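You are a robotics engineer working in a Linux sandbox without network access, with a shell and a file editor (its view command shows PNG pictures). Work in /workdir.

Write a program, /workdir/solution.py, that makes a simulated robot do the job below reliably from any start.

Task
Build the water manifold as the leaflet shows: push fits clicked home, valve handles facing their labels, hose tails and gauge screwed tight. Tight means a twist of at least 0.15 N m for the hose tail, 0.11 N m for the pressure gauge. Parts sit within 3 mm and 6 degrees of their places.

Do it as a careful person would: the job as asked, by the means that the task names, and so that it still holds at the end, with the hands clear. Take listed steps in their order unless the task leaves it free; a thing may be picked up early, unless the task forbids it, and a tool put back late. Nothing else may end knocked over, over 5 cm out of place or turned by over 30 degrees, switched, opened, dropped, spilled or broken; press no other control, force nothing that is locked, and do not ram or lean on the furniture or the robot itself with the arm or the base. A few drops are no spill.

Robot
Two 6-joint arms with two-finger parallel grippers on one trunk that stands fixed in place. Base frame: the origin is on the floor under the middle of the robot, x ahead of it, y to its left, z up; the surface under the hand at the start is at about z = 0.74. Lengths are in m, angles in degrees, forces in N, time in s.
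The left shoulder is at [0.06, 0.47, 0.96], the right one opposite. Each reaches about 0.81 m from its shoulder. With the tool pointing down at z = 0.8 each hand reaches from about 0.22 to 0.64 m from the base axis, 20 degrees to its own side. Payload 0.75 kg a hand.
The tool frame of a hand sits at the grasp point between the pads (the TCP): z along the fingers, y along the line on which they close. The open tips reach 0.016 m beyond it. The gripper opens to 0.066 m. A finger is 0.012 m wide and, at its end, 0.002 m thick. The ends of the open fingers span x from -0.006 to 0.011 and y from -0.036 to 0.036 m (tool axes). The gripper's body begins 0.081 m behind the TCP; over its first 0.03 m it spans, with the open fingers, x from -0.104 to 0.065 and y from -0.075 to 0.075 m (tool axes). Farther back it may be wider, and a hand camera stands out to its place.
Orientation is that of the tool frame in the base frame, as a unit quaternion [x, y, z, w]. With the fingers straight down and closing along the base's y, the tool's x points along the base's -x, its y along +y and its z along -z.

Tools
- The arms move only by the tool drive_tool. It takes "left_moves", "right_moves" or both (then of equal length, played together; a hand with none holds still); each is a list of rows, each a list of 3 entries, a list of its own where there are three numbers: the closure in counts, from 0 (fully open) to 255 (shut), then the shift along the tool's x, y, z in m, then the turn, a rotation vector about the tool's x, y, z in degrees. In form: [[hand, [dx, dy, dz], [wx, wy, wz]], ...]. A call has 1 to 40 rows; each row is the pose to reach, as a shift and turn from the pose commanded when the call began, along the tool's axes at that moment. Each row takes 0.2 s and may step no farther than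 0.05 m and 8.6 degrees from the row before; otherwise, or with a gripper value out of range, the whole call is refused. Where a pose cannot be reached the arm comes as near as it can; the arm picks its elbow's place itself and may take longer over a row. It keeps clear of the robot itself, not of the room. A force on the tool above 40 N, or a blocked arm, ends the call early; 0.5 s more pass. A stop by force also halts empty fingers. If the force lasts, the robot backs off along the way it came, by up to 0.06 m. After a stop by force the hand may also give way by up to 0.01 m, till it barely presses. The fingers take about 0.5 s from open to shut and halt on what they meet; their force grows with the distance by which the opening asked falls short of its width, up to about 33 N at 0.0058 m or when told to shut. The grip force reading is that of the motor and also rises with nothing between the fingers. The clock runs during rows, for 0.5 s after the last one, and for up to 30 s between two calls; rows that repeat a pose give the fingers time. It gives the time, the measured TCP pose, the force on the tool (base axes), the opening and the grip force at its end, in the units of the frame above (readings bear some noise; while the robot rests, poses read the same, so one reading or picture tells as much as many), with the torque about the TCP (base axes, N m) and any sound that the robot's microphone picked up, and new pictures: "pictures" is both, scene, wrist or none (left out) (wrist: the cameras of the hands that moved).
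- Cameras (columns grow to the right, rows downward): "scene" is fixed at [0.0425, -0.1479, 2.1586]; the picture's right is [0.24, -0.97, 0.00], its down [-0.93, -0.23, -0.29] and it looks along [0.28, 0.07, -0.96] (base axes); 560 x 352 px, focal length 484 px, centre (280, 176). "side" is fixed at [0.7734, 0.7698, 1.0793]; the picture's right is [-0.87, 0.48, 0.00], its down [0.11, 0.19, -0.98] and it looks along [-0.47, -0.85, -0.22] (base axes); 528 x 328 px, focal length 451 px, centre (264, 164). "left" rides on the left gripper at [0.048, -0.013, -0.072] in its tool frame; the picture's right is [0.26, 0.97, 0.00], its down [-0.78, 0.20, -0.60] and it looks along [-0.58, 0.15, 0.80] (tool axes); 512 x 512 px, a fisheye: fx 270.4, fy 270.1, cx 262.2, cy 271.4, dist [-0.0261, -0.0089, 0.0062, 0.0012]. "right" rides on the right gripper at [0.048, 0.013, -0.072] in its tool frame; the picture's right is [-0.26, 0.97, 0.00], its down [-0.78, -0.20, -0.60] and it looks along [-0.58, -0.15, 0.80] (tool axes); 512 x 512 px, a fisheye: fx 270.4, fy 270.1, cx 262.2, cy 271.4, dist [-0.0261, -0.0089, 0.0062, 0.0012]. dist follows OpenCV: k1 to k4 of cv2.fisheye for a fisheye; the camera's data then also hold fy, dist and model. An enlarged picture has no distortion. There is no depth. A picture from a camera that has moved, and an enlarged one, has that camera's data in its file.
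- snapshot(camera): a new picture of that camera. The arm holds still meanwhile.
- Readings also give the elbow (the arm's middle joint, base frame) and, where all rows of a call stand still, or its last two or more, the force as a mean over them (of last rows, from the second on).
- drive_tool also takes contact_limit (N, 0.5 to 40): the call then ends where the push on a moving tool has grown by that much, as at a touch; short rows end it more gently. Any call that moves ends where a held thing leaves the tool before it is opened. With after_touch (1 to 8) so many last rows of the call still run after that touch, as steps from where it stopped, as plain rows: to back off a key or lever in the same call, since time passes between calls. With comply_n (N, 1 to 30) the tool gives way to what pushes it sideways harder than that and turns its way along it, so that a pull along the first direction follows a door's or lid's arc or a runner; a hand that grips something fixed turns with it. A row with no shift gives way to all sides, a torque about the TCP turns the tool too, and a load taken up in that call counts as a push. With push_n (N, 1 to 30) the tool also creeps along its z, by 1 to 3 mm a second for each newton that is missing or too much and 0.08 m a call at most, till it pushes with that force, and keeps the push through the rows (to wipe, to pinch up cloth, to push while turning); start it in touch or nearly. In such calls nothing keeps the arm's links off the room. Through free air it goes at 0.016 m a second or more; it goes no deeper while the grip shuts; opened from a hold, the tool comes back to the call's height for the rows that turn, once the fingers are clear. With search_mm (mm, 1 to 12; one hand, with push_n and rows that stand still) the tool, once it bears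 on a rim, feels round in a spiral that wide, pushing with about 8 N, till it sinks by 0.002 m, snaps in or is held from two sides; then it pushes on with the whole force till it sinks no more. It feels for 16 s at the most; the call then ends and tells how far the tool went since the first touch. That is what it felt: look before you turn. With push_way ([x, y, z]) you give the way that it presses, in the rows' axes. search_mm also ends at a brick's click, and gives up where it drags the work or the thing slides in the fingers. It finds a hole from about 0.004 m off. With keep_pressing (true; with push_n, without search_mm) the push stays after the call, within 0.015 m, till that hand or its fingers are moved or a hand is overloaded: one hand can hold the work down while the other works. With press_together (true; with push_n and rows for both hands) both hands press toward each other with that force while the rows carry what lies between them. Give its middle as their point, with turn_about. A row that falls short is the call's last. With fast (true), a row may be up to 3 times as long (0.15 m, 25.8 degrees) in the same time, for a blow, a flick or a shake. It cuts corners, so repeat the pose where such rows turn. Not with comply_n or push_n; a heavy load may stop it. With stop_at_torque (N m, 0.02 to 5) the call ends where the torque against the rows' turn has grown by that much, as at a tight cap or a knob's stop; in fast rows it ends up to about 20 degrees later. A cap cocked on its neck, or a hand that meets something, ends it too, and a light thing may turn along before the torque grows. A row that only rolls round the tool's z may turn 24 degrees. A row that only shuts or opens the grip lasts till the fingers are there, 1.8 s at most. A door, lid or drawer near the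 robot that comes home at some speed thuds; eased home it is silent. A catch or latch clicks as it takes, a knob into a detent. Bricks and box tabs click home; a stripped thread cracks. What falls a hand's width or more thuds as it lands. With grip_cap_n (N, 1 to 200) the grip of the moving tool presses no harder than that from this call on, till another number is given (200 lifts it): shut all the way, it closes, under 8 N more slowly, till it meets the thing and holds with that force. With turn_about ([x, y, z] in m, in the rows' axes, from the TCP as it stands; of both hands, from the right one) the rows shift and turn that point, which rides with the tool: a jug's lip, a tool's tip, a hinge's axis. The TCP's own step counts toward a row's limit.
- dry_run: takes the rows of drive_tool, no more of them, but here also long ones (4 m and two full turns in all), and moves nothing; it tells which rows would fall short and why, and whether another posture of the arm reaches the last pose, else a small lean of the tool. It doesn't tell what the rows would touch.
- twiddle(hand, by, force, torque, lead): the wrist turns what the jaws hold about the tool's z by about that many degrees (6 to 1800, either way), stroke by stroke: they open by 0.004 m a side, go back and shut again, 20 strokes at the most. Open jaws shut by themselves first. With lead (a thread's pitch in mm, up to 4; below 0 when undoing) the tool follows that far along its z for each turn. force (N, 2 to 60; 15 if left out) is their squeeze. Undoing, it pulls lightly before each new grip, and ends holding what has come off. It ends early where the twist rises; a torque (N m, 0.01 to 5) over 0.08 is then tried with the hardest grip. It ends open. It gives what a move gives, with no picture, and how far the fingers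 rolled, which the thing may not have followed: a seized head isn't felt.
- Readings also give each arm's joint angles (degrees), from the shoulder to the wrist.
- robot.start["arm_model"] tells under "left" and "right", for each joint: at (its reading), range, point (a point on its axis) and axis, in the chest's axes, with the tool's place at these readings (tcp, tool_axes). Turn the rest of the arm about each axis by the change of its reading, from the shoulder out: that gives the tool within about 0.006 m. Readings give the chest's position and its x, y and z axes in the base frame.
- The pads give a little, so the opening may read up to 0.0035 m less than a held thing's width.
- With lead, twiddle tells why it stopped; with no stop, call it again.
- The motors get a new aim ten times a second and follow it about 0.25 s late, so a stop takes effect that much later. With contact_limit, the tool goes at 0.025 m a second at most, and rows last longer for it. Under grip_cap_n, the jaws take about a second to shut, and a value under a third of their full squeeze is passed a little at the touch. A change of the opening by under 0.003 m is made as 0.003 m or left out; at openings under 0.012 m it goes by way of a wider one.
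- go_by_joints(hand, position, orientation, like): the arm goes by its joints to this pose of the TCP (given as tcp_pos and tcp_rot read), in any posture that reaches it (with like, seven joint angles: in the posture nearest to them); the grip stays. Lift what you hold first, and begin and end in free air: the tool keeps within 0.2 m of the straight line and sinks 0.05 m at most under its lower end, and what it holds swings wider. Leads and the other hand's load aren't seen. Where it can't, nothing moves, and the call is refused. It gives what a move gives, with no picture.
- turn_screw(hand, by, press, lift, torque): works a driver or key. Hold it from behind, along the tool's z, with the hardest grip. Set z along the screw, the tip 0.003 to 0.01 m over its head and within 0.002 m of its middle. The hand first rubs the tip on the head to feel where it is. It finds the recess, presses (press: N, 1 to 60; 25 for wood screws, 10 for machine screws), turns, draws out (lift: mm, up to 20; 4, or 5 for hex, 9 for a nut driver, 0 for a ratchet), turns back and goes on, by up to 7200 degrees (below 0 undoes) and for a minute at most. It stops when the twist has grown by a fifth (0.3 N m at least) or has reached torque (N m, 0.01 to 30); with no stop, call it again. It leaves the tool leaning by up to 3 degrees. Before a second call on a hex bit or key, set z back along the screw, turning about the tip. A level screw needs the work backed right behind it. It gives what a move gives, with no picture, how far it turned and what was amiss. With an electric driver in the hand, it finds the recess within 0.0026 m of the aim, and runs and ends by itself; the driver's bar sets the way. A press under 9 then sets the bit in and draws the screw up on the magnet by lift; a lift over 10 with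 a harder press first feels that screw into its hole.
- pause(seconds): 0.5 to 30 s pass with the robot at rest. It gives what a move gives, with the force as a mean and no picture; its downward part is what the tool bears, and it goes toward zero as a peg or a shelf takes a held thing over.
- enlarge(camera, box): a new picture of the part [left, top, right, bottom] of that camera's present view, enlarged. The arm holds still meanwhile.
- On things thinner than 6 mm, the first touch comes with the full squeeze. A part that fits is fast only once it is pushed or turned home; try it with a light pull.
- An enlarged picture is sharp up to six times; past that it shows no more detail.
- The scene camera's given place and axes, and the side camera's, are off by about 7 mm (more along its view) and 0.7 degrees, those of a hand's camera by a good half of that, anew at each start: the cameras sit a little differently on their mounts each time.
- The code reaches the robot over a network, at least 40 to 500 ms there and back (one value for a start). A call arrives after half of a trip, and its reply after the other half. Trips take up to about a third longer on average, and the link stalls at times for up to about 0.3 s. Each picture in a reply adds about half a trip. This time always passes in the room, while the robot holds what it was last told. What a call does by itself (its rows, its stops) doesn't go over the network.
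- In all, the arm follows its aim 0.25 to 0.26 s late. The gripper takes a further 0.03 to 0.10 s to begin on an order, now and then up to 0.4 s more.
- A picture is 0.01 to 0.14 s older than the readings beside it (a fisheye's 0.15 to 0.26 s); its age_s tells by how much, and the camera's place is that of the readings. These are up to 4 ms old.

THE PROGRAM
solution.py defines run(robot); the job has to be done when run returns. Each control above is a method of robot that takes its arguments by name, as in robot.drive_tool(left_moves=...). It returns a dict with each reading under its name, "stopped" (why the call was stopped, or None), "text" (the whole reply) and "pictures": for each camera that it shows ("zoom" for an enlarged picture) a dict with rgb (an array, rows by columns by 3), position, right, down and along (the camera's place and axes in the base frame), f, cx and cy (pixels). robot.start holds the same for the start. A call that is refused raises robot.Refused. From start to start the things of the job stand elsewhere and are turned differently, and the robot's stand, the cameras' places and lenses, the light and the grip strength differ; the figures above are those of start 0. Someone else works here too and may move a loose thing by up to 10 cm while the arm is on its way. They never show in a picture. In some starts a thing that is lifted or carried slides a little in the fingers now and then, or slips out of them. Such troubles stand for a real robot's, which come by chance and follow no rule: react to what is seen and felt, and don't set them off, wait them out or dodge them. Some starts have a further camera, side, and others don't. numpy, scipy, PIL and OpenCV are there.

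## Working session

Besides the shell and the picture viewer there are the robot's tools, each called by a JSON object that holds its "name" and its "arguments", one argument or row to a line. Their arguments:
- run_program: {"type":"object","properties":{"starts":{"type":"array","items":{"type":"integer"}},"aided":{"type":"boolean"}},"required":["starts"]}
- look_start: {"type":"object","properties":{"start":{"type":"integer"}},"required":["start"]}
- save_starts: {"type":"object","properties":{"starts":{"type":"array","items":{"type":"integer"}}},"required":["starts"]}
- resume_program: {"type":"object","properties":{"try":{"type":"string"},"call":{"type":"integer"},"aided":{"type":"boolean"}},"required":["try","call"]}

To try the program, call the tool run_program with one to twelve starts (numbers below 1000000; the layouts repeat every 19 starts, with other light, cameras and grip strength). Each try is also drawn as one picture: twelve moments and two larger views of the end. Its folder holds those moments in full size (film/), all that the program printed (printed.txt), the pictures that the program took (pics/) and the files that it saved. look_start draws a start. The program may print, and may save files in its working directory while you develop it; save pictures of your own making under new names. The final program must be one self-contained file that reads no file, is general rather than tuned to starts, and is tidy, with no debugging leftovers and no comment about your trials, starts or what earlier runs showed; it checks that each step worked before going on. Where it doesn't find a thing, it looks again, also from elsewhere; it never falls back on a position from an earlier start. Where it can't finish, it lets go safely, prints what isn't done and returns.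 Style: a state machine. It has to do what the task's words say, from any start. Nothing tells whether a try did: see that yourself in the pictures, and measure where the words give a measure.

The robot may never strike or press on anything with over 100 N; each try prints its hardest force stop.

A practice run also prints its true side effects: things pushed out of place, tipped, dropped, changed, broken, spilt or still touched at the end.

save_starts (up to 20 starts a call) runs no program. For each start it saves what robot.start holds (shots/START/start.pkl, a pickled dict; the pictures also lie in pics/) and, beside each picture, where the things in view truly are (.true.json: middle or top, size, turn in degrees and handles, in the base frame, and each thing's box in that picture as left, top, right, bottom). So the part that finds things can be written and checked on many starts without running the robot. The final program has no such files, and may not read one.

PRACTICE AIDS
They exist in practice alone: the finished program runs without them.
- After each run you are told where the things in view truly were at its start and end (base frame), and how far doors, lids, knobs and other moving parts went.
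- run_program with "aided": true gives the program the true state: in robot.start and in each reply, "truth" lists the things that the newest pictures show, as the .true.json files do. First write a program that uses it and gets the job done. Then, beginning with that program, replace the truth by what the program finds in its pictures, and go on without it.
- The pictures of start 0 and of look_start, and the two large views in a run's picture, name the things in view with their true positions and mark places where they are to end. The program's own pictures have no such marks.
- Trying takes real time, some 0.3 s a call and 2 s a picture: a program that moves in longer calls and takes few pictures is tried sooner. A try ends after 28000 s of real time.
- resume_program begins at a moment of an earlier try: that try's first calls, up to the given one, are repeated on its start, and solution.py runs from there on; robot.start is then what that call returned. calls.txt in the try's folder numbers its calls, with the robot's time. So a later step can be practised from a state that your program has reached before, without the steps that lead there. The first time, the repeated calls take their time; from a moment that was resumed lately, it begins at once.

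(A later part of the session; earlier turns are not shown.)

```bash
cd /workdir && cat src/00_geometry.py src/10_shapes.py src/20_fitting.py
```

```text
"""Builds the water manifold of the leaflet.

The steps, in the leaflet's order: three risers and the gauge adaptor are pushed into the
manifold, the valves onto the risers, the strainer washers are laid into the valves, the hose
tails and the gauge are screwed tight.

Everything is placed in the board's frame: its origin lies on the table under the middle of the
manifold, x points away from the labels and z up. Shapes of the board and the parts are fitted
to the pictures; the same fits calibrate each arm as it works. Lengths are in metres and angles
in degrees, unless said otherwise. Poses are 4 x 4 matrices.
"""
import itertools

import cv2
import numpy as np
from scipy.sparse.csgraph import dijkstra
from scipy.spatial import ConvexHull
from scipy.spatial.transform import Rotation

MM = 1e-3
rad, deg, norm = np.radians, np.degrees, np.linalg.norm


# ---------------------------------------------------------------------------------- geometry
def unit(v):
    v = np.asarray(v, float)
    return v / norm(v, axis=-1, keepdims=True)


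def shift(x=0.0, y=0.0, z=0.0):
    T = np.tile(np.eye(4), np.broadcast(x, y, z).shape + (1, 1))
    T[..., 0, 3], T[..., 1, 3], T[..., 2, 3] = x, y, z
    return T


def turn(axis, angle):
    T = np.tile(np.eye(4), np.shape(angle) + (1, 1))
    i, j = (axis + 1) % 3, (axis + 2) % 3
    T[..., i, i] = T[..., j, j] = np.cos(rad(angle))
    T[..., j, i] = np.sin(rad(angle))
    T[..., i, j] = -T[..., j, i]
    return T


def rx(angle):
    return turn(0, angle)


def ry(angle):
    return turn(1, angle)


def rz(angle):
    return turn(2, angle)


def pose(rotation, position):
    T = shift(*position)
    T[:3, :3] = rotation
    return T


def inv(T):
    back = T.copy()
    back[..., :3, :3] = np.swapaxes(T[..., :3, :3], -1, -2)
    back[..., :3, 3] = -np.einsum('...ij,...j->...i', back[..., :3, :3], T[..., :3, 3])
    return back


def apply(T, points):
    return np.asarray(points) @ T[:3, :3].T + T[:3, 3]


def twist(d):
    """The pose of a shift and a rotation vector (in radians)."""
    return pose(Rotation.from_rotvec(d[3:]).as_matrix(), d[:3])


def untwist(T):
    return np.r_[T[:3, 3], Rotation.from_matrix(T[:3, :3]).as_rotvec()]


def adjoint(T):
    """Takes a small motion in the frame T to the same motion in T's parent frame."""
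    R = T[:3, :3]
    return np.block([[R, np.cross(T[:3, 3], R.T).T], [np.zeros((3, 3)), R]])


def spread(mm, degrees, frame=None):
    """A covariance of small motions, given along the axes of a frame and about its origin."""
    A = np.eye(6) if frame is None else adjoint(frame)
    return A @ np.diag(np.r_[np.ones(3) * mm * MM, np.ones(3) * rad(degrees)] ** 2) @ A.T


def angle_between(a, b):
    return deg(np.arccos(np.clip(np.sum(unit(a) * unit(b), axis=-1), -1, 1)))


def wrap(angle):
    return (angle + 180) % 360 - 180


def heading(v):
    return deg(np.arctan2(v[..., 1], v[..., 0]))


def tool_turn(azimuth, lean, roll=0):
    """Fingers that lean from straight down toward the azimuth; at roll 0 the camera is underneath."""
    return rz(azimuth) @ ry(180 - np.asarray(lean)) @ rz(roll)


# ------------------------------------------------------------------------------------ shapes
COLOURS = dict(
    unknown=(120, 120, 120), pvc=(98, 50, 32), board=(138, 106, 68), wood=(196, 160, 100),
    cleat=(150, 100, 64), table=(186, 198, 186), red=(185, 42, 44), blue=(42, 84, 170),
    yellow=(212, 180, 44), white=(215, 215, 212), grey=(135, 138, 138), black=(16, 16, 16),
    brass=(150, 112, 32), steel=(150, 148, 140), hole=(52, 36, 22), bore=(30, 17, 12),
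    finger=(14, 14, 14))
MAT = {name: i for i, name in enumerate(COLOURS)}


class Revolved:
    """A solid of revolution about its own z. The profile runs from the bottom over the
    outside to the top: (z, r, material of the stretch that ends here), in mm."""

    def __init__(self, profile, frame=shift()):
        self.frame, self.back = frame, inv(frame)
        self.z, self.r = (np.array([p[k] for p in profile], float) * MM for k in (0, 1))
        self.mat = np.array([MAT[p[2]] for p in profile[1:]])
        self.centre = apply(frame, [0, 0, (self.z.min() + self.z.max()) / 2])
        self.size = np.hypot(np.ptp(self.z) / 2, self.r.max())
        dz, dr = np.diff(self.z), np.diff(self.r)
        self.flat = np.abs(dz) < 1e-7
        self.slope = dr / np.where(self.flat, 1, dz)
        self.normal = unit(np.stack([dz, -dr], 1))

    def hit(self, eye, rays):
        o, d = apply(self.back, eye), rays @ self.back[:3, :3].T
        k, z0, z1, r0, r1 = self.slope, self.z[:-1], self.z[1:], self.r[:-1], self.r[1:]
        dz = d[:, 2:] + 1e-12
        ro = r0 + k * (o[2] - z0)
        a = (d[:, :1] ** 2 + d[:, 1:2] ** 2) - (k * dz) ** 2 + 1e-14
        b = (d[:, :2] @ o[:2])[:, None] - ro * k * dz
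        disc = b * b - a * (o[0] ** 2 + o[1] ** 2 - ro * ro)
        root = np.sqrt(np.maximum(disc, 0))
        best = np.full(a.shape, np.inf)
        for t in ((-b - root) / a, (-b + root) / a):
            z = o[2] + t * dz
            ok = (disc > 0) & (t > 0) & ((z - z0) * (z - z1) <= 0) & ~self.flat
            best = np.where(ok & (t < best), t, best)
        t = (z0 - o[2]) / dz
        r = np.hypot(o[0] + t * d[:, :1], o[1] + t * d[:, 1:2])
        best = np.where(self.flat & (t > 0) & ((r - r0) * (r - r1) <= 0), t, best)
        i = best.argmin(1)
        t = best[np.arange(len(d)), i]
        out = unit(o[:2] + np.where(np.isfinite(t), t, 0)[:, None] * d[:, :2] + 1e-12)
        normal = np.concatenate([out * self.normal[i, :1], self.normal[i, 1:]], 1)
        return t, self.mat[i], normal @ self.frame[:3, :3].T

    def outline(self, eye, step):
        o = apply(self.back, eye)
        points, tangents = [], []
        for z, r in zip(self.z, self.r):
            if r > 0:
                n = max(10, int(2 * np.pi * r / step))
                a = np.arange(n) * (2 * np.pi / n)
                points.append(np.stack([r * np.cos(a), r * np.sin(a), 0 * a + z], 1))
                tangents.append(np.stack([-np.sin(a), np.cos(a), 0 * a], 1))
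        for i in np.flatnonzero(~self.flat & (self.normal[:, 0] > 0)):
            c = (self.r[i] + self.slope[i] * (o[2] - self.z[i])) / (np.hypot(o[0], o[1]) + 1e-9)
            r, z = self.r[i:i + 2], self.z[i:i + 2]
            for a in np.arctan2(o[1], o[0]) + np.arccos(c) * np.array([1, -1]) if abs(c) < 1 else ():
                add_line(points, tangents, *np.stack([r * np.cos(a), r * np.sin(a), z], 1), step)
        return apply(self.frame, np.vstack(points)), np.vstack(tangents) @ self.frame[:3, :3].T


class Convex:
    """The convex hull of some corners (in mm)."""

    def __init__(self, corners, material):
        self.corners = np.array(corners, float) * MM
        self.mat = MAT[material]
        self.centre = (self.corners.min(0) + self.corners.max(0)) / 2
        self.size = norm(self.corners - self.centre, axis=1).max()
        hull = ConvexHull(self.corners)
        self.planes = np.unique(hull.equations.round(7), axis=0)
        self.edges = [np.intersect1d(hull.simplices[i], hull.simplices[j])
                      for i, near in enumerate(hull.neighbors) for j in near
                      if i < j and hull.equations[i, :3] @ hull.equations[j, :3] < 0.999]

    def hit(self, eye, rays):
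        rate = rays @ self.planes[:, :3].T + 1e-13
        t = -(self.planes[:, :3] @ eye + self.planes[:, 3]) / rate
        entry = np.where(rate < 0, t, -np.inf)
        near, far = entry.max(1), np.where(rate > 0, t, np.inf).min(1)
        return (np.where((near <= far) & (near > 0), near, np.inf), np.full(len(rays), self.mat),
                self.planes[entry.argmax(1), :3])

    def outline(self, eye, step):
        points, tangents = [], []
        for edge in self.edges:
            add_line(points, tangents, *self.corners[edge], step)
        return np.vstack(points), np.vstack(tangents)


def add_line(points, tangents, a, b, step):
    length = np.sqrt((b - a) @ (b - a))
    n = int(length / step + 0.6)
    points.append(a + (b - a) * ((np.arange(n) + 0.5) / max(n, 1))[:, None])
    tangents.append(np.repeat((b - a)[None] / length, n, 0))


def cuboid(x, y, z, material):
    return Convex(list(itertools.product(x, y, z)), material)


def cast(bodies, rays):
    """The first hit of rays from the origin on bodies [(solids, pose)]: depth, material, normal."""
    depth, mat, normal = np.full(len(rays), np.inf), np.zeros(len(rays), int), np.zeros((len(rays), 3))
    for solids, T in bodies:
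        eye, local = -T[:3, 3] @ T[:3, :3], rays @ T[:3, :3]
        for solid in solids:
            to = solid.centre - eye
            along = local @ to
            i = np.flatnonzero((to @ to - along ** 2 < solid.size ** 2) & (along > -solid.size))
            if len(i):
                t, m, n = solid.hit(eye, local[i])
                first = t < depth[i]
                i = i[first]
                depth[i], mat[i], normal[i] = t[first], m[first], n[first] @ T[:3, :3].T
    return depth, mat, normal


class Block:
    """A box, or a cylinder along its z, that the hands keep clear of."""

    def __init__(self, frame, half, is_round=False):
        self.frame, self.back, self.half, self.is_round = frame, inv(frame), np.array(half), is_round

    def moved(self, T):
        return Block(T @ self.frame, self.half, self.is_round)

    def distance(self, points):
        x, y, z = self.back[:3, :3] @ points.T + self.back[:3, 3:]
        z = np.abs(z) - self.half[2]
        if self.is_round:
            x = np.sqrt(x * x + y * y) - self.half[0]
            y = np.minimum(x, 0)
            inside = np.maximum(x, z)
        else:
            x, y = np.abs(x) - self.half[0], np.abs(y) - self.half[1]
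            inside = np.maximum(np.maximum(x, y), z)
        x, y, z = np.maximum(x, 0), np.maximum(y, 0), np.maximum(z, 0)
        return np.sqrt(x * x + y * y + z * z) + np.minimum(inside, 0)


def box(x, y, z):
    ranges = np.array([x, y, z]) * MM
    return Block(shift(*ranges.mean(1)), np.abs(np.diff(ranges)[:, 0]) / 2)


def drum(z0, z1, r):
    return Block(shift(z=(z0 + z1) / 2 * MM), np.array([r, r, (z1 - z0) / 2]) * MM, True)


# ---------------------------------------------------------------- fitting shapes to pictures
def features(rgb):
    """Red and blue against green, and brightness: logarithms, so that light cancels in a contrast."""
    log = np.log(np.asarray(rgb, np.float32) + 12)
    r, g, b = log[..., 0], log[..., 1], log[..., 2]
    return np.stack([r - g, b - g, 0.1 * (r + g + b)], -1)


LOOKS = features(list(COLOURS.values()))


def lookup(image, uv):
    flat = (uv.reshape(-1, 2) - 0.5).astype(np.float32)
    rows = np.resize(flat, (len(flat) // 1024 + 1, 1024, 2))
    values = cv2.remap(image, rows, None, cv2.INTER_LINEAR, borderMode=cv2.BORDER_REPLICATE)
    return values.reshape(rows.shape[0] * 1024, -1)[:len(flat)].reshape(uv.shape[:-1] + (-1,))


class View:
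    """A picture with its camera's optics."""

    def __init__(self, picture):
        self.rgb = picture['rgb']
        self.size = np.array(self.rgb.shape[1::-1])
        self.f = picture['f']
        self.focal = np.array([self.f, picture.get('fy', self.f)])
        self.centre = np.array([picture['cx'], picture['cy']])
        self.fisheye = np.array(picture['dist']) if picture.get('model') == 'fisheye' else None
        u, _, v = np.linalg.svd(np.array([picture[k] for k in ('right', 'down', 'along')], float).T)
        self.stated = pose(u @ v, picture['position'])
        self.blurred = {}

    def bend(self, angle):
        k, a = self.fisheye, np.minimum(angle, 1.3) ** 2
        return 1 + a * (k[0] + a * (k[1] + a * (k[2] + a * k[3])))

    def project(self, points):
        if self.fisheye is None:
            return self.centre + self.focal * points[..., :2] / np.maximum(points[..., 2:], 1e-4)
        r = np.maximum(np.hypot(points[..., :1], points[..., 1:2]), 1e-12)
        angle = np.arctan2(r, points[..., 2:])
        return self.centre + self.focal * points[..., :2] * (angle * self.bend(angle) / r)

    def rays(self, uv):
        xy = (uv - self.centre) / self.focal
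        if self.fisheye is None:
            return unit(np.concatenate([xy, np.ones_like(xy[..., :1])], -1))
        angle = r = np.maximum(np.hypot(xy[..., :1], xy[..., 1:]), 1e-12)
        for _ in range(4):
            angle = r / self.bend(angle)
        return np.concatenate([xy / r * np.sin(angle), np.cos(angle)], -1)

    def smooth(self, sigma):
        """The colours and the features of the picture, blurred."""
        if sigma not in self.blurred:
            if sigma > 1.2:
                rgb, look = self.smooth(1.2)
                self.blurred[sigma] = rgb, cv2.GaussianBlur(look, (0, 0), sigma)
            else:
                rgb = cv2.GaussianBlur(self.rgb.astype(np.float32), (0, 0), sigma)
                self.blurred[sigma] = rgb, features(rgb)
        return self.blurred[sigma]

    def shows(self, uv, margin=4):
        u, v = uv[..., 0], uv[..., 1]
        ok = (u > margin) & (v > margin) & (u < self.size[0] - margin) & (v < self.size[1] - margin)
        if self.fisheye is not None:
            ok &= np.hypot(u - self.centre[0], v - self.centre[1]) < 1.06 * self.f - margin
        return ok


class Edges:
    """The edges of a body that a view should show, with the contrast expected across each."""

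    def __init__(self, view, solids, T, others, pitch=5.0, most=1000):
        eye = inv(T)[:3, 3]
        lines = [s.outline(eye, pitch * max(norm(s.centre - eye) - 0.4 * s.size, 0.08) / view.f)
                 for s in solids]
        points, tangent = (np.vstack(column) for column in zip(*lines))
        seen = apply(T, points)
        uv, far = view.project(seen), norm(seen, axis=1)
        bodies = [(solids, T)] + list(others)
        i = np.flatnonzero(view.shows(uv) & (seen[:, 2] > 0.01))
        i = i[np.linspace(0, len(i) - 1, min(len(i), 4 * most)).astype(int)]
        i = i[cast(bodies, seen[i] / far[i, None])[0] > far[i] - 0.6 * MM]
        i = i[np.linspace(0, len(i) - 1, min(len(i), 2 * most)).astype(int)]
        along = view.project(apply(T, points[i] + 1e-4 * tangent[i])) - uv[i]
        across = unit(along[:, ::-1] * [1, -1] + 1e-12)
        beside = cast(bodies, view.rays(np.vstack([uv[i] + 1.5 * across, uv[i] - 1.5 * across])))
        (da, db), (ma, mb), (na, nb) = (np.split(column, 2) for column in beside)
        da, db = np.minimum(da, 9), np.minimum(db, 9)
        keep = (ma != mb) | (np.abs(da - db) > 0.004 + 0.02 * far[i]) | ((na * nb).sum(1) < 0.75)
        keep &= np.abs(np.minimum(da, db) - far[i]) < 0.005 + 8 * far[i] / view.f
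        keep &= norm(along, axis=1) > 0.25e-4 * view.f / far[i]
        if np.all(solids[0].mat == MAT['finger']):
            keep &= (points[i, 2] > -0.03) & (np.minimum(ma, mb) == MAT['unknown'])
            ma, mb = (np.where(m == MAT['unknown'], MAT['white'], m) for m in (ma, mb))
        else:
            keep &= (ma != MAT['finger']) & (mb != MAT['finger'])
        self.view, self.points, self.across = view, points[i][keep], across[keep]
        contrast = LOOKS[ma[keep]] - LOOKS[mb[keep]]
        self.strength = norm(contrast, axis=1)
        self.signed = (np.minimum(ma, mb)[keep] > 0) & (self.strength > 0.07)
        self.way = unit(contrast + 1e-9)

    def place(self, T):
        """The edges' pixels, and how these move with a small motion of the body."""
        steps = np.vstack([np.zeros(3), 1e-5 * np.eye(3)])
        uv = self.view.project(apply(T, self.points[:, None] + steps))
        moves = np.swapaxes(uv[:, 1:] - uv[:, :1], 1, 2) / 1e-5
        return uv[:, 0], np.concatenate([moves, np.cross(self.points[:, None], moves)], 2)

    def match(self, contrast):
        """How well measured contrasts (edges by trials by features) suit the expected ones, 0 to 1."""
        size = np.sqrt(np.einsum('ijk,ijk->ij', contrast, contrast)) + 1e-6
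        part = (contrast @ self.way[:, :, None].astype(np.float32))[..., 0]
        signed = np.maximum(part, 0) * (0.3 + 0.7 * (part / size) ** 2)
        scale = np.clip(0.35 * self.strength, 0.04, 0.3)[:, None].astype(np.float32)
        return np.where(self.signed[:, None], signed / (signed + scale), 0.6 * size / (size + 0.1))

    def candidates(self, T, reach):
        """Up to three edges of the picture across each model edge: offsets in pixels and their worth."""
        uv = self.view.project(apply(T, self.points))
        s = np.arange(-reach - 2, reach + 2.01, 0.5)
        line = uv[:, None] + s[:, None] * self.across[:, None]
        aside = self.across[:, None, ::-1] * [1.3, -1.3]
        colours, looks = (sum(lookup(image, line + k * aside) for k in (-1, 0, 1)) / 3
                          for image in self.view.smooth(0.8))
        worth = self.match(looks[:, 6:] - looks[:, :-6])[:, 1:-1]
        slope = norm(colours[:, 2:] - colours[:, :-2], axis=2)[:, 2:-2]
        before, here, after = slope[:, :-2], slope[:, 1:-1], slope[:, 2:]
        worth = worth * ((here >= before) & (here > after)) * here / (here + 1.5)
        offset = s[4:-4] + 0.25 * (after - before) / np.maximum(2 * here - before - after, 1e-6)
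        best = np.argsort(-worth, axis=1)[:, :3]
        return uv, np.take_along_axis(offset, best, 1), np.take_along_axis(worth, best, 1)


class Fit:
    """A body's pose in the camera's frame, its covariance, and the share of its edges that were found."""

    def __init__(self, T, cov, share, count):
        self.T, self.cov, self.share, self.count = T, cov, share, count


def search(views, solids, T, cov, others=(), rounds=6, trials=300):
    """Coarse alignment: draws poses from the prior and narrows in on those that suit the pictures."""
    random = np.random.default_rng(1)
    sets = [e for e in (Edges(v, solids, T, others, 8, 130) for v in views) if len(e.points) > 4]
    if not sets:
        return T
    placed = [e.place(T) for e in sets]
    prior = np.linalg.inv(cov)
    mean, wide = np.zeros(6), cov
    for k in range(rounds):
        d = mean + random.standard_normal((trials * (3 if k == 0 else 1), 6)) @ np.linalg.cholesky(wide).T
        d[0] = mean
        score, total = 0, 0
        for e, (uv, J) in zip(sets, placed):
            blur = np.sqrt(((J @ wide) * J).sum() / len(J) / 2)
            sigma = min((1.2, 2.0, 3.0, 4.5), key=lambda s: abs(s - 0.3 * blur))
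            look, across = e.view.smooth(sigma)[1], (1.4 * sigma * e.across[:, None]).astype(np.float32)
            at = (uv[:, None] + (J @ d.T).transpose(0, 2, 1)).astype(np.float32)
            contrast = lookup(look, at + across) - lookup(look, at - across)
            score = score + (e.match(contrast) * e.view.shows(at)).sum(0)
            total += len(uv)
        score = score / total - 0.002 * ((d @ prior) * d).sum(1)
        elite = d[np.argsort(-score)[:trials // 15]]
        mean = elite[:6].mean(0)
        wide = 0.7 * np.cov(elite.T) + 0.15 * wide
    return T @ twist(elite[0])


def refine(views, solids, T, cov, others=(), start=None, reaches=(7, 3), pitch=5.0):
    """Fine alignment on the pictures' edges, with the prior (T, cov)."""
    prior, now = np.linalg.inv(cov), T if start is None else start
    info, found, count = prior, 0, 0
    for reach in reaches:
        sets = [e for e in (Edges(v, solids, now, others, pitch) for v in views) if len(e.points) > 4]
        if not sets:
            break
        seen = [e.candidates(now, reach) for e in sets]
        for sigma in np.geomspace(0.6 * reach, max(0.7, 0.15 * reach), 5):
            info, pull, found, count = prior.copy(), -prior @ untwist(inv(T) @ now), 0, 0
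            for e, (origin, offset, worth) in zip(sets, seen):
                uv, J = e.place(now)
                miss = offset - ((uv - origin) * e.across).sum(1)[:, None]
                weight = worth * np.exp(-0.25 * (miss / sigma) ** 2)
                i = np.arange(len(uv)), weight.argmax(1)
                miss, weight, J = miss[i], weight[i], np.einsum('ni,nik->nk', e.across, J)
                info += J.T @ (J * weight[:, None]) * 0.3
                pull += J.T @ (weight * miss) * 0.3
                votes = np.where(e.signed, 1, 0.4)
                found += np.minimum(weight / np.where(e.signed, 0.3, 0.15), 1) @ votes
                count += votes.sum()
            now = now @ twist(np.linalg.solve(info, pull))
    return Fit(now, np.linalg.inv(info), found / max(count, 1), count)


def align(views, solids, T, cov, others=()):
    return refine(views, solids, T, cov, others, search(views, solids, T, cov, others))
```

```bash
cd /workdir && cat src/30_models.py src/40_arm.py
```

```text
# ------------------------------------------------------------------- the board and the parts
BOARD_TOP, STRIP_TOP, PLATE_TOP, PIPE_AXIS, SOCKET_TOP = 12, 24, 26, 47.5, 80     # mm
SOCKET_X, SOCKET_Y = 12, (127.5, 42.5, -42.5, -127.5)
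STRIPS = ((15, 250, 95, ((-70, 13.5), (0, 13.5), (70, 13.5))),      # x, y, half length, holes
          (15, -250, 95, ((-70, 8.5), (0, 8.5), (70, 8.5))),
          (-15, -320, 65, ((-40, 13.5), (40, 7))))
PIPE_FRAME = shift(SOCKET_X * MM, 0, PIPE_AXIS * MM) @ rx(-90)


def sleeve(z0, z1, r, material, frame, edge=0):
    corners = ((z0, 0), (z0, r - edge), (z0 + edge, r), (z1 - edge, r), (z1, r - edge), (z1, 0))
    return Revolved([c + (material,) for c in dict.fromkeys(corners)], frame)


def socket_solid(y):
    return Revolved([(PIPE_AXIS + 8, 16.6, 'pvc'), (SOCKET_TOP, 16.6, 'pvc'), (SOCKET_TOP, 12.7, 'pvc'),
                     (SOCKET_TOP - 17, 12.7, 'bore'), (SOCKET_TOP - 17, 0, 'bore')],
                    shift(SOCKET_X * MM, y * MM))


def board_solids():
    solids = [cuboid((-55, 55), (-190, 190), (BOARD_TOP, PLATE_TOP), 'wood'),
              cuboid((-185, 145), (-400, 400), (0, BOARD_TOP), 'board'),
              Revolved([(-167.5, 15.2, 'pvc'), (166, 15.2, 'pvc')], PIPE_FRAME),
              sleeve(166, 186, 18.6, 'blue', PIPE_FRAME, 1.5), sleeve(-185.5, -167.5, 18.6, 'pvc', PIPE_FRAME, 1.5),
              sleeve(78, 92, 16.4, 'steel', PIPE_FRAME), sleeve(-92, -78, 16.4, 'steel', PIPE_FRAME)]
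    for y, label in zip(SOCKET_Y, ('red', 'blue', 'yellow', 'white')):
        solids += [cuboid((-48, -28), (y - 35, y + 35), (PLATE_TOP, PLATE_TOP + 0.2), label),
                   sleeve(y - 28.2, y + 28.2, 16.7, 'pvc', PIPE_FRAME), socket_solid(y)]
    for x, y, half, holes in STRIPS:
        solids.append(cuboid((x - half, x + half), (y - 20, y + 20), (BOARD_TOP, STRIP_TOP), 'wood'))
        solids += [Revolved([(STRIP_TOP + 0.05, r, 'hole'), (STRIP_TOP + 0.05, 0, 'hole')],
                            shift((x + along) * MM, y * MM)) for along, r in holes]
    return solids


BOARD = board_solids()
TABLE = [cuboid((-225, 580), (-620, 615), (-30, 0), 'table')]
SUPPORTS = [box((-225, 580), (-620, 615), (-60, 0)), box((-185, 145), (-400, 400), (-60, BOARD_TOP)),
            box((-55, 55), (-190, 190), (0, PLATE_TOP))]
SUPPORTS += [box((x - half, x + half), (y - 20, y + 20), (0, STRIP_TOP)) for x, y, half, _ in STRIPS]
SUPPORTS += [box((x * 25, x * 67), (y * 160, y * 202), (0, 21)) for x in (-1, 1) for y in (-1, 1)]
FIXTURES = SUPPORTS + [drum(-186, 186, 18).moved(PIPE_FRAME), box((-600, 900), (640, 900), (-60, 900))]
FIXTURES += [drum(PIPE_AXIS, SOCKET_TOP, 16.6).moved(shift(SOCKET_X * MM, y * MM)) for y in SOCKET_Y]


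class Kind:
    """A kind of part. Its frame has z along its axis, pointing up once it is fitted, and its origin
    at its lower end. Sizes are given in mm.

    hull: (z0, z1, r) of the drums that contain it. stations: (z, r, cost) of the places to grip it.
    lying: (tilt, roll) of the ways it rests on its side. seat: how deep it goes into or over the
    part below it. squeeze: the force to hold it with.
    """

    def __init__(self, name, family, solids, hull, stations, lying, seat, squeeze=200, handle=()):
        self.name, self.family, self.solids, self.squeeze = name, family, solids, squeeze
        self.length, self.seat = hull[-1][1] * MM, seat * MM
        self.radius = max(r for _, _, r in hull) * MM
        self.stations = np.array(stations) * [MM, MM, 1]
        self.blocks = [drum(*d) for d in hull] + [box(*b) for b in handle]
        self.is_round = not handle
        self.middle = np.array([0, 0, self.length / 2])
        ring = rad(np.arange(0, 360, 30))
        rims = [(r * np.cos(a), r * np.sin(a), z) for *ends, r in hull for z in ends for a in ring]
        self.corners = np.array(rims + [c for b in handle for c in itertools.product(*b)]) * MM
        self.upright = self.resting(shift())
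        self.upside_down = self.resting(ry(180))
        self.lying = [self.resting(ry(tilt) @ rz(roll)) for tilt, roll in lying]

    def resting(self, T):
        """The part, turned by T, on the plane z = 0 with its middle over the origin."""
        x, y, _ = apply(T, self.middle)
        return shift(-x, -y, -apply(T, self.corners)[:, 2].min()) @ T


def riser_kind(colour, n):
    profile = [(15, 0, 'bore'), (15, 10, 'bore'), (0, 10, 'bore'), (0, 11.5, 'pvc'), (1, 12.5, 'pvc'),
               (n - 33, 12.5, 'pvc'), (n - 21, 12.5, colour), (n - 1, 12.5, 'pvc'), (n, 11.5, 'pvc'),
               (n, 10, 'pvc'), (n - 15, 10, 'bore'), (n - 15, 0, 'bore')]
    stations = [(z, 12.5, abs(z - 0.5 * n - 8) / 60) for z in np.arange(n - 11, 10, -11)]
    return Kind(colour + ' riser', 'riser', [Revolved(profile)], [(0, n, 12.5)], stations, [(90, 0)], 18)


def valve_kind(colour):
    profile = [(17, 0, 'bore'), (17, 12.7, 'bore'), (0, 12.7, 'bore'), (0, 15.3, 'pvc'), (1, 16.3, 'pvc'),
               (18, 16.3, 'pvc'), (18, 17.5, 'bore'), (22, 19.5, 'pvc'), (44, 19.5, 'pvc'), (51, 14.5, 'pvc'),
               (51, 13, 'pvc'), (63, 13, 'pvc'), (63, 9, 'pvc'), (48, 9, 'bore'), (48, 0, 'bore')]
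    handle = (-35.5, -28), (-5, 5), (13, 54)
    solids = [Revolved(profile), cuboid(*handle, colour),
              Revolved([(18, 7, colour), (28, 7, colour)], shift(z=33 * MM) @ ry(-90))]
    return Kind(colour + ' valve', 'valve', solids, [(0, 19, 16.5), (19, 46, 19.5), (46, 51, 17), (51, 63, 13.3)],
                [(33, 19.5, 0), (9, 16.5, 0.8)], [(90, 116), (90, -116)], 18,
                handle=[handle, ((-29, -18), (-6.5, 6.5), (26.5, 39.5))])


RISERS = [riser_kind('red', 55), riser_kind('blue', 72), riser_kind('yellow', 90)]
VALVES = [valve_kind(colour) for colour in ('red', 'blue', 'yellow')]
ADAPTOR = Kind('gauge adaptor', 'adaptor', [Revolved(
    [(0, 0, 'blue'), (0, 11.5, 'blue'), (1, 12.5, 'blue'), (18, 12.5, 'blue'), (18, 17, 'blue'), (43, 17, 'blue'),
     (44, 16, 'blue'), (44, 10, 'blue'), (44, 6.3, 'brass'), (32, 6.3, 'black'), (32, 0, 'black')])],
    [(0, 18, 12.5), (18, 44, 17)], [(33, 17, 0), (27, 17, 0.1), (9, 12.5, 1)], [(90, 0)], 18)
WASHER = Kind('strainer washer', 'washer', [Revolved(
    [(0, 0, 'steel'), (0, 6.5, 'steel'), (11, 7.5, 'steel'), (11, 12, 'black'), (17.3, 12, 'black'),
     (18, 11.3, 'black'), (18, 7, 'black'), (13, 7, 'black'), (13, 0, 'white')])],
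    [(0, 11, 7.5), (11, 18, 12)], [(14.5, 12, 0)], [(70, 0)], 11, squeeze=6)
TAIL = Kind('hose tail', 'tail', [Revolved(
    [(15, 0, 'black'), (15, 13.5, 'black'), (0, 13.5, 'black'), (0, 15.5, 'grey'), (2, 17.3, 'grey'),
     (18, 17.3, 'grey'), (20, 15, 'grey'), (20, 6.8, 'grey'), (43, 6.8, 'grey'), (47, 6, 'grey'),
     (47, 4.5, 'grey'), (35, 4.5, 'black'), (35, 0, 'black')])],
    [(0, 20, 17.8), (20, 47, 7)], [(11, 17.5, 0), (33, 7, 0.8)], [(111, 0)], 10)
GAUGE = Kind('pressure gauge', 'gauge', [Revolved(
    [(0, 0, 'brass'), (0, 6.5, 'brass'), (11, 6.5, 'brass'), (11, 8.5, 'brass'), (16, 8.5, 'brass'),
     (16, 21, 'black'), (35, 21, 'black'), (36, 20, 'black'), (36, 19, 'black'), (36, 0, 'white')])],
    [(0, 11, 6.5), (11, 16, 9), (16, 36, 21)], [(27, 21, 0)], [(90, 0)], 10)
KINDS = RISERS + [ADAPTOR] + VALVES + [WASHER, TAIL, GAUGE]


# ---------------------------------------------------------------------------------- the hand
WIDEST = 0.066
FINGER = ((15, (-1.1, 9), 0, 1), (-35, (-18.6, 19), 4.7, 18.2),      # z, x range, inner face, thickness
          (-50, (-24, 29), 6.1, 24), (-81, (-24, 29), 6.1, 24))


def finger_solids(opening, sections=FINGER, grow=1.0):
    y = opening / MM / 2
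    return [Convex([(x + np.sign(x - 4) * grow, side * (y + face), z + grow) for z, xs, inner, thick in sections
                    for x in xs for face in (inner - grow, inner + thick + grow)], 'finger') for side in (-1, 1)]


def hand_spheres():
    """Groups of spheres (x, y, z, r, jaw) that cover the hand; those with a jaw ride with that finger."""
    def row(a, b, n):
        return list(np.linspace(a, b, n))
    groups = []
    for s in (-1, 1):
        groups.append([p for x0, x1 in ((-5, -5), (2.5, 3), (10, 11)) for p in
                       row((x0, s, 15, 1, s), (x1, 5 * s, -4, 4.5, s), 5)])
        groups.append([p for x0, x1 in ((-6, -16), (3, 2), (11, 21)) for p in
                       row((x0, 7.5 * s, -11, 7, s), (x1, 17 * s, -45, 13, s), 4)]
                      + [(x, 18 * s, -66, 16, s) for x in (-11, 13)])
        groups.append([(x, s * y, -94, 21, 0) for x in (-15, 12) for y in (12, 37, 62)])
    groups.append([(54, y, -76, 15, 0) for y in (-13, 13)] + [(36, 0, -84, 14, 0)])
    groups.append([(x, y, z, 21, 0) for x, z in ((-100, -111), (-75, -122)) for y in (-11, 11)]
                  + [(-45, 0, -128, 22, 0)])
    groups.append([(-5, 0, -122, 32, 0), (0, 0, -160, 46, 0), (0, 0, -200, 46, 0)])
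    return [np.array(group, float) * [MM, MM, MM, MM, 1] for group in groups]


HAND = hand_spheres()


# ---------------------------------------------------------------------------------- the arms
SHOULDER = dict(left=(0.06, 0.47, 0.96), right=(0.06, -0.47, 0.96))
UPPER_ARM, FOREARM, HAND_LENGTH = (0.06, 0.0, 0.3), 0.3, 0.1997
LOWEST = np.array([-40, -60, 30, -170, -100, -170])      # joint angles that the program keeps within
HIGHEST = np.array([85, 66, 152, 170, 115, 170])
LEAST_PITCH = 9                                          # the wrist is singular at zero
COMPLIANCE = np.array([0.13, 0.13, 0.11, 0.65, 0.35, 0.65])      # degrees per N m


def joint_frames(side, q):
    """The frames of the six joints and of the tool, in the base frame."""
    s = -1 if side == 'left' else 1
    q = np.moveaxis(np.asarray(q, float), -1, 0)
    links = (shift(*SHOULDER[side]) @ rz(s * q[0]), ry(q[1]), shift(*UPPER_ARM) @ ry(q[2] - 90),
             shift(FOREARM) @ rx(s * q[3]), ry(q[4]), rx(s * q[5]), shift(HAND_LENGTH) @ ry(90))
    return list(itertools.accumulate(links, np.matmul))


def forward(side, q):
    return joint_frames(side, q)[-1]


def inverse(side, T, flipped=False):
    """The joint angles for tool poses (NaN where out of reach); flipped bends the wrist the other way."""
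    s = -1 if side == 'left' else 1
    wrist = T[..., :3, 3] - HAND_LENGTH * T[..., :3, 2] - SHOULDER[side]
    azimuth, out, far = heading(wrist), np.hypot(wrist[..., 0], wrist[..., 1]), norm(wrist, axis=-1)
    upper, offset = norm(UPPER_ARM), deg(np.arctan2(UPPER_ARM[0], UPPER_ARM[2]))
    with np.errstate(invalid='ignore'):
        rise = np.arccos((upper ** 2 + far ** 2 - FOREARM ** 2) / (2 * upper * far))
        bend = np.arccos((far ** 2 - upper ** 2 - FOREARM ** 2) / (2 * upper * FOREARM))
    shoulder, elbow = deg(np.arctan2(out, wrist[..., 2]) - rise) - offset, deg(bend) + offset
    M = ry(90 - shoulder - elbow) @ rz(-azimuth) @ T @ ry(-90)
    way = np.where(flipped, -1, 1)
    return np.stack([s * azimuth, shoulder, elbow, s * deg(np.arctan2(way * M[..., 1, 0], -way * M[..., 2, 0])),
                     way * deg(np.arccos(np.clip(M[..., 0, 0], -1, 1))),
                     s * deg(np.arctan2(way * M[..., 0, 1], way * M[..., 0, 2]))], -1)


def jacobian(side, q, point=None):
    """How a point of the hand (the TCP if none) moves and turns with each joint, per radian."""
    s = -1 if side == 'left' else 1
    frames = np.array(joint_frames(side, q))
    axes = frames[np.arange(6), :3, [2, 1, 1, 0, 1, 0]] * np.array([s, 1, 1, s, 1, s])[:, None]
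    point = frames[6, :3, 3] if point is None else point
    return np.hstack([np.cross(axes, point - frames[:6, :3, 3]), axes]).T


def gravity_torques(side, q):
    frames = joint_frames(side, q)
    shoulder, elbow, wrist = (frames[k][:3, 3] for k in (0, 2, 3))
    masses = ((0.8, (shoulder + elbow) / 2, 2), (0.75, (elbow + wrist) / 2, 3),
              (1.0, wrist + 0.08 * frames[6][:3, 2], 6))
    return sum(-9.81 * kg * jacobian(side, q, at)[2] * (np.arange(6) < joints) for kg, at, joints in masses)


class Trouble(Exception):
    """A step did not go as planned; the state machine recovers from it."""


class Arm:
    """One arm: its calibration against the board, and moves that make up for sag and friction."""

    def __init__(self, robot, side, board):
        self.robot, self.side = robot, side
        self.board = board                  # the board's pose, as this arm finds it
        self.offsets = np.zeros(6)          # true joint angles less the readings
        self.cov = np.diag(np.r_[rad([1.5, 1.5, 1.5, 2.5, 2.5, 4]), 0.02, 0.02, 0.004, rad([0.1, 0.1, 0.8])] ** 2)
        self.mount = None                   # the tool's pose in the hand camera's frame
        self.aim = None                     # the commanded pose, where it is known
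        self.way, self.bias = np.zeros(6), np.zeros(6)
        self.closure, self.squeeze = 0, 200
        self.take(robot.start)
        self.command = self.q

    def take(self, reply):
        """Notes the readings of a reply. The tool's pose reads finer than the joints, so both are used."""
        side = self.side
        q = np.delete(np.array(reply[side + '_joint angles'], float), 2)
        T = forward(side, q)
        turned = Rotation.from_quat(reply[side + '_tcp_rot']) * Rotation.from_matrix(T[:3, :3].T)
        weight = 1 / np.array([1e-4] * 3 + [6e-4] * 3)
        A = jacobian(side, q) * weight[:, None]
        miss = np.r_[reply[side + '_tcp_pos'] - T[:3, 3], turned.as_rotvec()] * weight
        self.q = q + deg(np.linalg.solve(A.T @ A + np.eye(6) / rad(0.035) ** 2, A.T @ miss))
        self.opening = reply[side + '_opening']
        back = self.board[:3, :3].T
        self.force = back @ reply.get(side + '_mean force', reply[side + '_ft_force'])
        self.torque = back @ reply[side + '_ft_torque']
        self.reply = reply
        return reply

    def tool(self, q=None):
        """The tool's true pose on the board."""
        return inv(self.board) @ forward(self.side, (self.q if q is None else q) + self.offsets)

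    def camera(self):
        return self.tool() @ inv(self.mount)

    def joints(self, T, flipped=None):
        """The joint readings at which the tool truly has the poses T."""
        return inverse(self.side, self.board @ T, self.q[4] < 0 if flipped is None else flipped) - self.offsets

    def sight(self):
        """How the board would seem to move with each error of the calibration."""
        J = jacobian(self.side, self.q + self.offsets, np.zeros(3))
        return np.hstack([-adjoint(inv(self.board)) @ J, np.eye(6)])

    def slack(self):
        """What the calibration cannot explain, as a motion of the board."""
        return spread(0.5, 0.25, self.tool() @ shift(z=-0.1))

    def board_doubt(self):
        H = self.sight()
        return H @ self.cov @ H.T + self.slack()

    def calibrate(self, fit):
        """Learns from a fit of the board in this arm's camera."""
        H = self.sight()
        gain = self.cov @ H.T @ np.linalg.inv(self.board_doubt() + fit.cov)
        step = gain @ untwist(self.camera() @ fit.T)
        self.offsets = self.offsets + deg(step[:6])
        self.board = self.board @ twist(step[6:])
        self.cov = self.cov - gain @ H @ self.cov

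    def lead(self, q, way, wrench=None):
        """How far the command must run ahead of joints that move that way, with that wrench on the work."""
        torque = gravity_torques(self.side, q)
        if wrench is not None:
            R = self.board[:3, :3]
            torque = torque - jacobian(self.side, q).T @ np.r_[R @ wrench[:3], R @ wrench[3:]]
        friction = np.array([0.17, 0.2, 0.41, 0.24, 0.22, 0.24]) + [0, 0.075, 0, 0, 0, 0] * np.abs(torque)
        return self.bias + [0, -0.15, 0, 0, -0.07, 0] - COMPLIANCE * torque + way * friction

    def go(self, q):
        """Goes by the joints, in free air."""
        self.way = np.clip(self.way + (q - self.q) / 0.05, -1, 1)
        self.bias *= 0.5
        command = q + self.lead(q, self.way)
        aim = forward(self.side, command)
        try:
            reply = self.robot.go_by_joints(
                hand=self.side, position=aim[:3, 3].tolist(), like=np.insert(command, 2, 0).tolist(),
                orientation=Rotation.from_matrix(aim[:3, :3]).as_quat().tolist())
        except self.robot.Refused as refusal:
            raise Trouble(f'the {self.side} arm refused a move: {refusal}')
        self.take(reply)
        self.command, self.aim = command, aim
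        if reply['stopped'] or np.abs(self.q - q).max() > 5:
            self.aim = None
            raise Trouble(f'the {self.side} arm did not get where it was sent: {reply["stopped"]}')

    def send(self, commands, closures=None, **options):
        """Plays joint commands as rows of drive_tool."""
        if self.aim is None:
            self.command, self.aim = self.q, forward(self.side, self.q)
        poses = forward(self.side, commands)
        steps = [untwist(inv(self.aim) @ T) for T in poses]
        rows = [[int(round(c)), d[:3].tolist(), deg(d[3:]).tolist()]
                for c, d in zip(closures or [self.closure] * len(steps), steps)]
        options.setdefault('pictures', 'none')
        try:
            reply = self.robot.drive_tool(**{self.side + '_moves': rows}, grip_cap_n=self.squeeze, **options)
        except self.robot.Refused as refusal:
            raise Trouble(f'the {self.side} arm refused a move: {refusal}')
        self.take(reply)
        self.command, self.aim = commands[-1], None if reply['stopped'] else poses[-1]
        return reply

    def follow(self, path, hold=0, wrench=None, joints=6, **options):
        """Follows joint angles, one row each; only so many joints from the shoulder get a new command."""
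        if not np.isfinite(path).all():
            raise Trouble(f'the {self.side} arm cannot reach there')
        commands, before, start = [], self.q, self.q
        for q in path:
            self.way = np.clip(self.way + (q - before) / 0.04, -1, 1)
            commands.append(np.where(np.arange(6) < joints, q + self.lead(q, self.way, wrench), self.command))
            before = q
        reply = self.send(commands + commands[-1:] * hold, **options)
        if wrench is None and not reply['stopped']:
            asked = (np.abs(self.way) > 0.9) & (np.abs(path[-1] - start) > 0.04) & (np.arange(6) < joints)
            gain = np.array([0.6, 0.6, 0.6, 0.15, 0.5, 0.15])
            self.bias += asked * gain * np.clip(path[-1] - self.q, -0.4, 0.4)
        return reply

    def line(self, goal, pace=0.02, **options):
        """Moves the tool straight to a pose, by the pace in each row."""
        start = self.tool()
        d = untwist(inv(start) @ goal)
        n = int(max(1, np.ceil(norm(d[:3]) / pace), np.ceil(deg(norm(d[3:])) / 5)))
        return self.follow(self.joints(np.array([start @ twist(d * k / n) for k in range(1, n + 1)])), **options)

    def settle(self, point, goal, within=0.6 * MM, tries=4):
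        """Brings a point of the hand (tool frame) to the goal, with the large joints alone."""
        for _ in range(tries):
            here = apply(self.tool(), point)
            if norm((goal - here) * [1, 1, 0.6]) < within:
                break
            J = jacobian(self.side, self.q + self.offsets, apply(self.board, here))[:3, :3]
            step = deg(np.linalg.solve(J, self.board[:3, :3] @ (goal - here)))
            self.follow([self.q + np.r_[step, 0, 0, 0]], joints=3)
        return goal - apply(self.tool(), point)

    def grip(self, opening, squeeze=None, hold=0, **options):
        """Moves the fingers only."""
        self.closure = int(np.clip(255 * (1 - opening / WIDEST), 0, 255))
        self.squeeze = squeeze or self.squeeze
        return self.send([self.command] * (1 + hold), **options)
```

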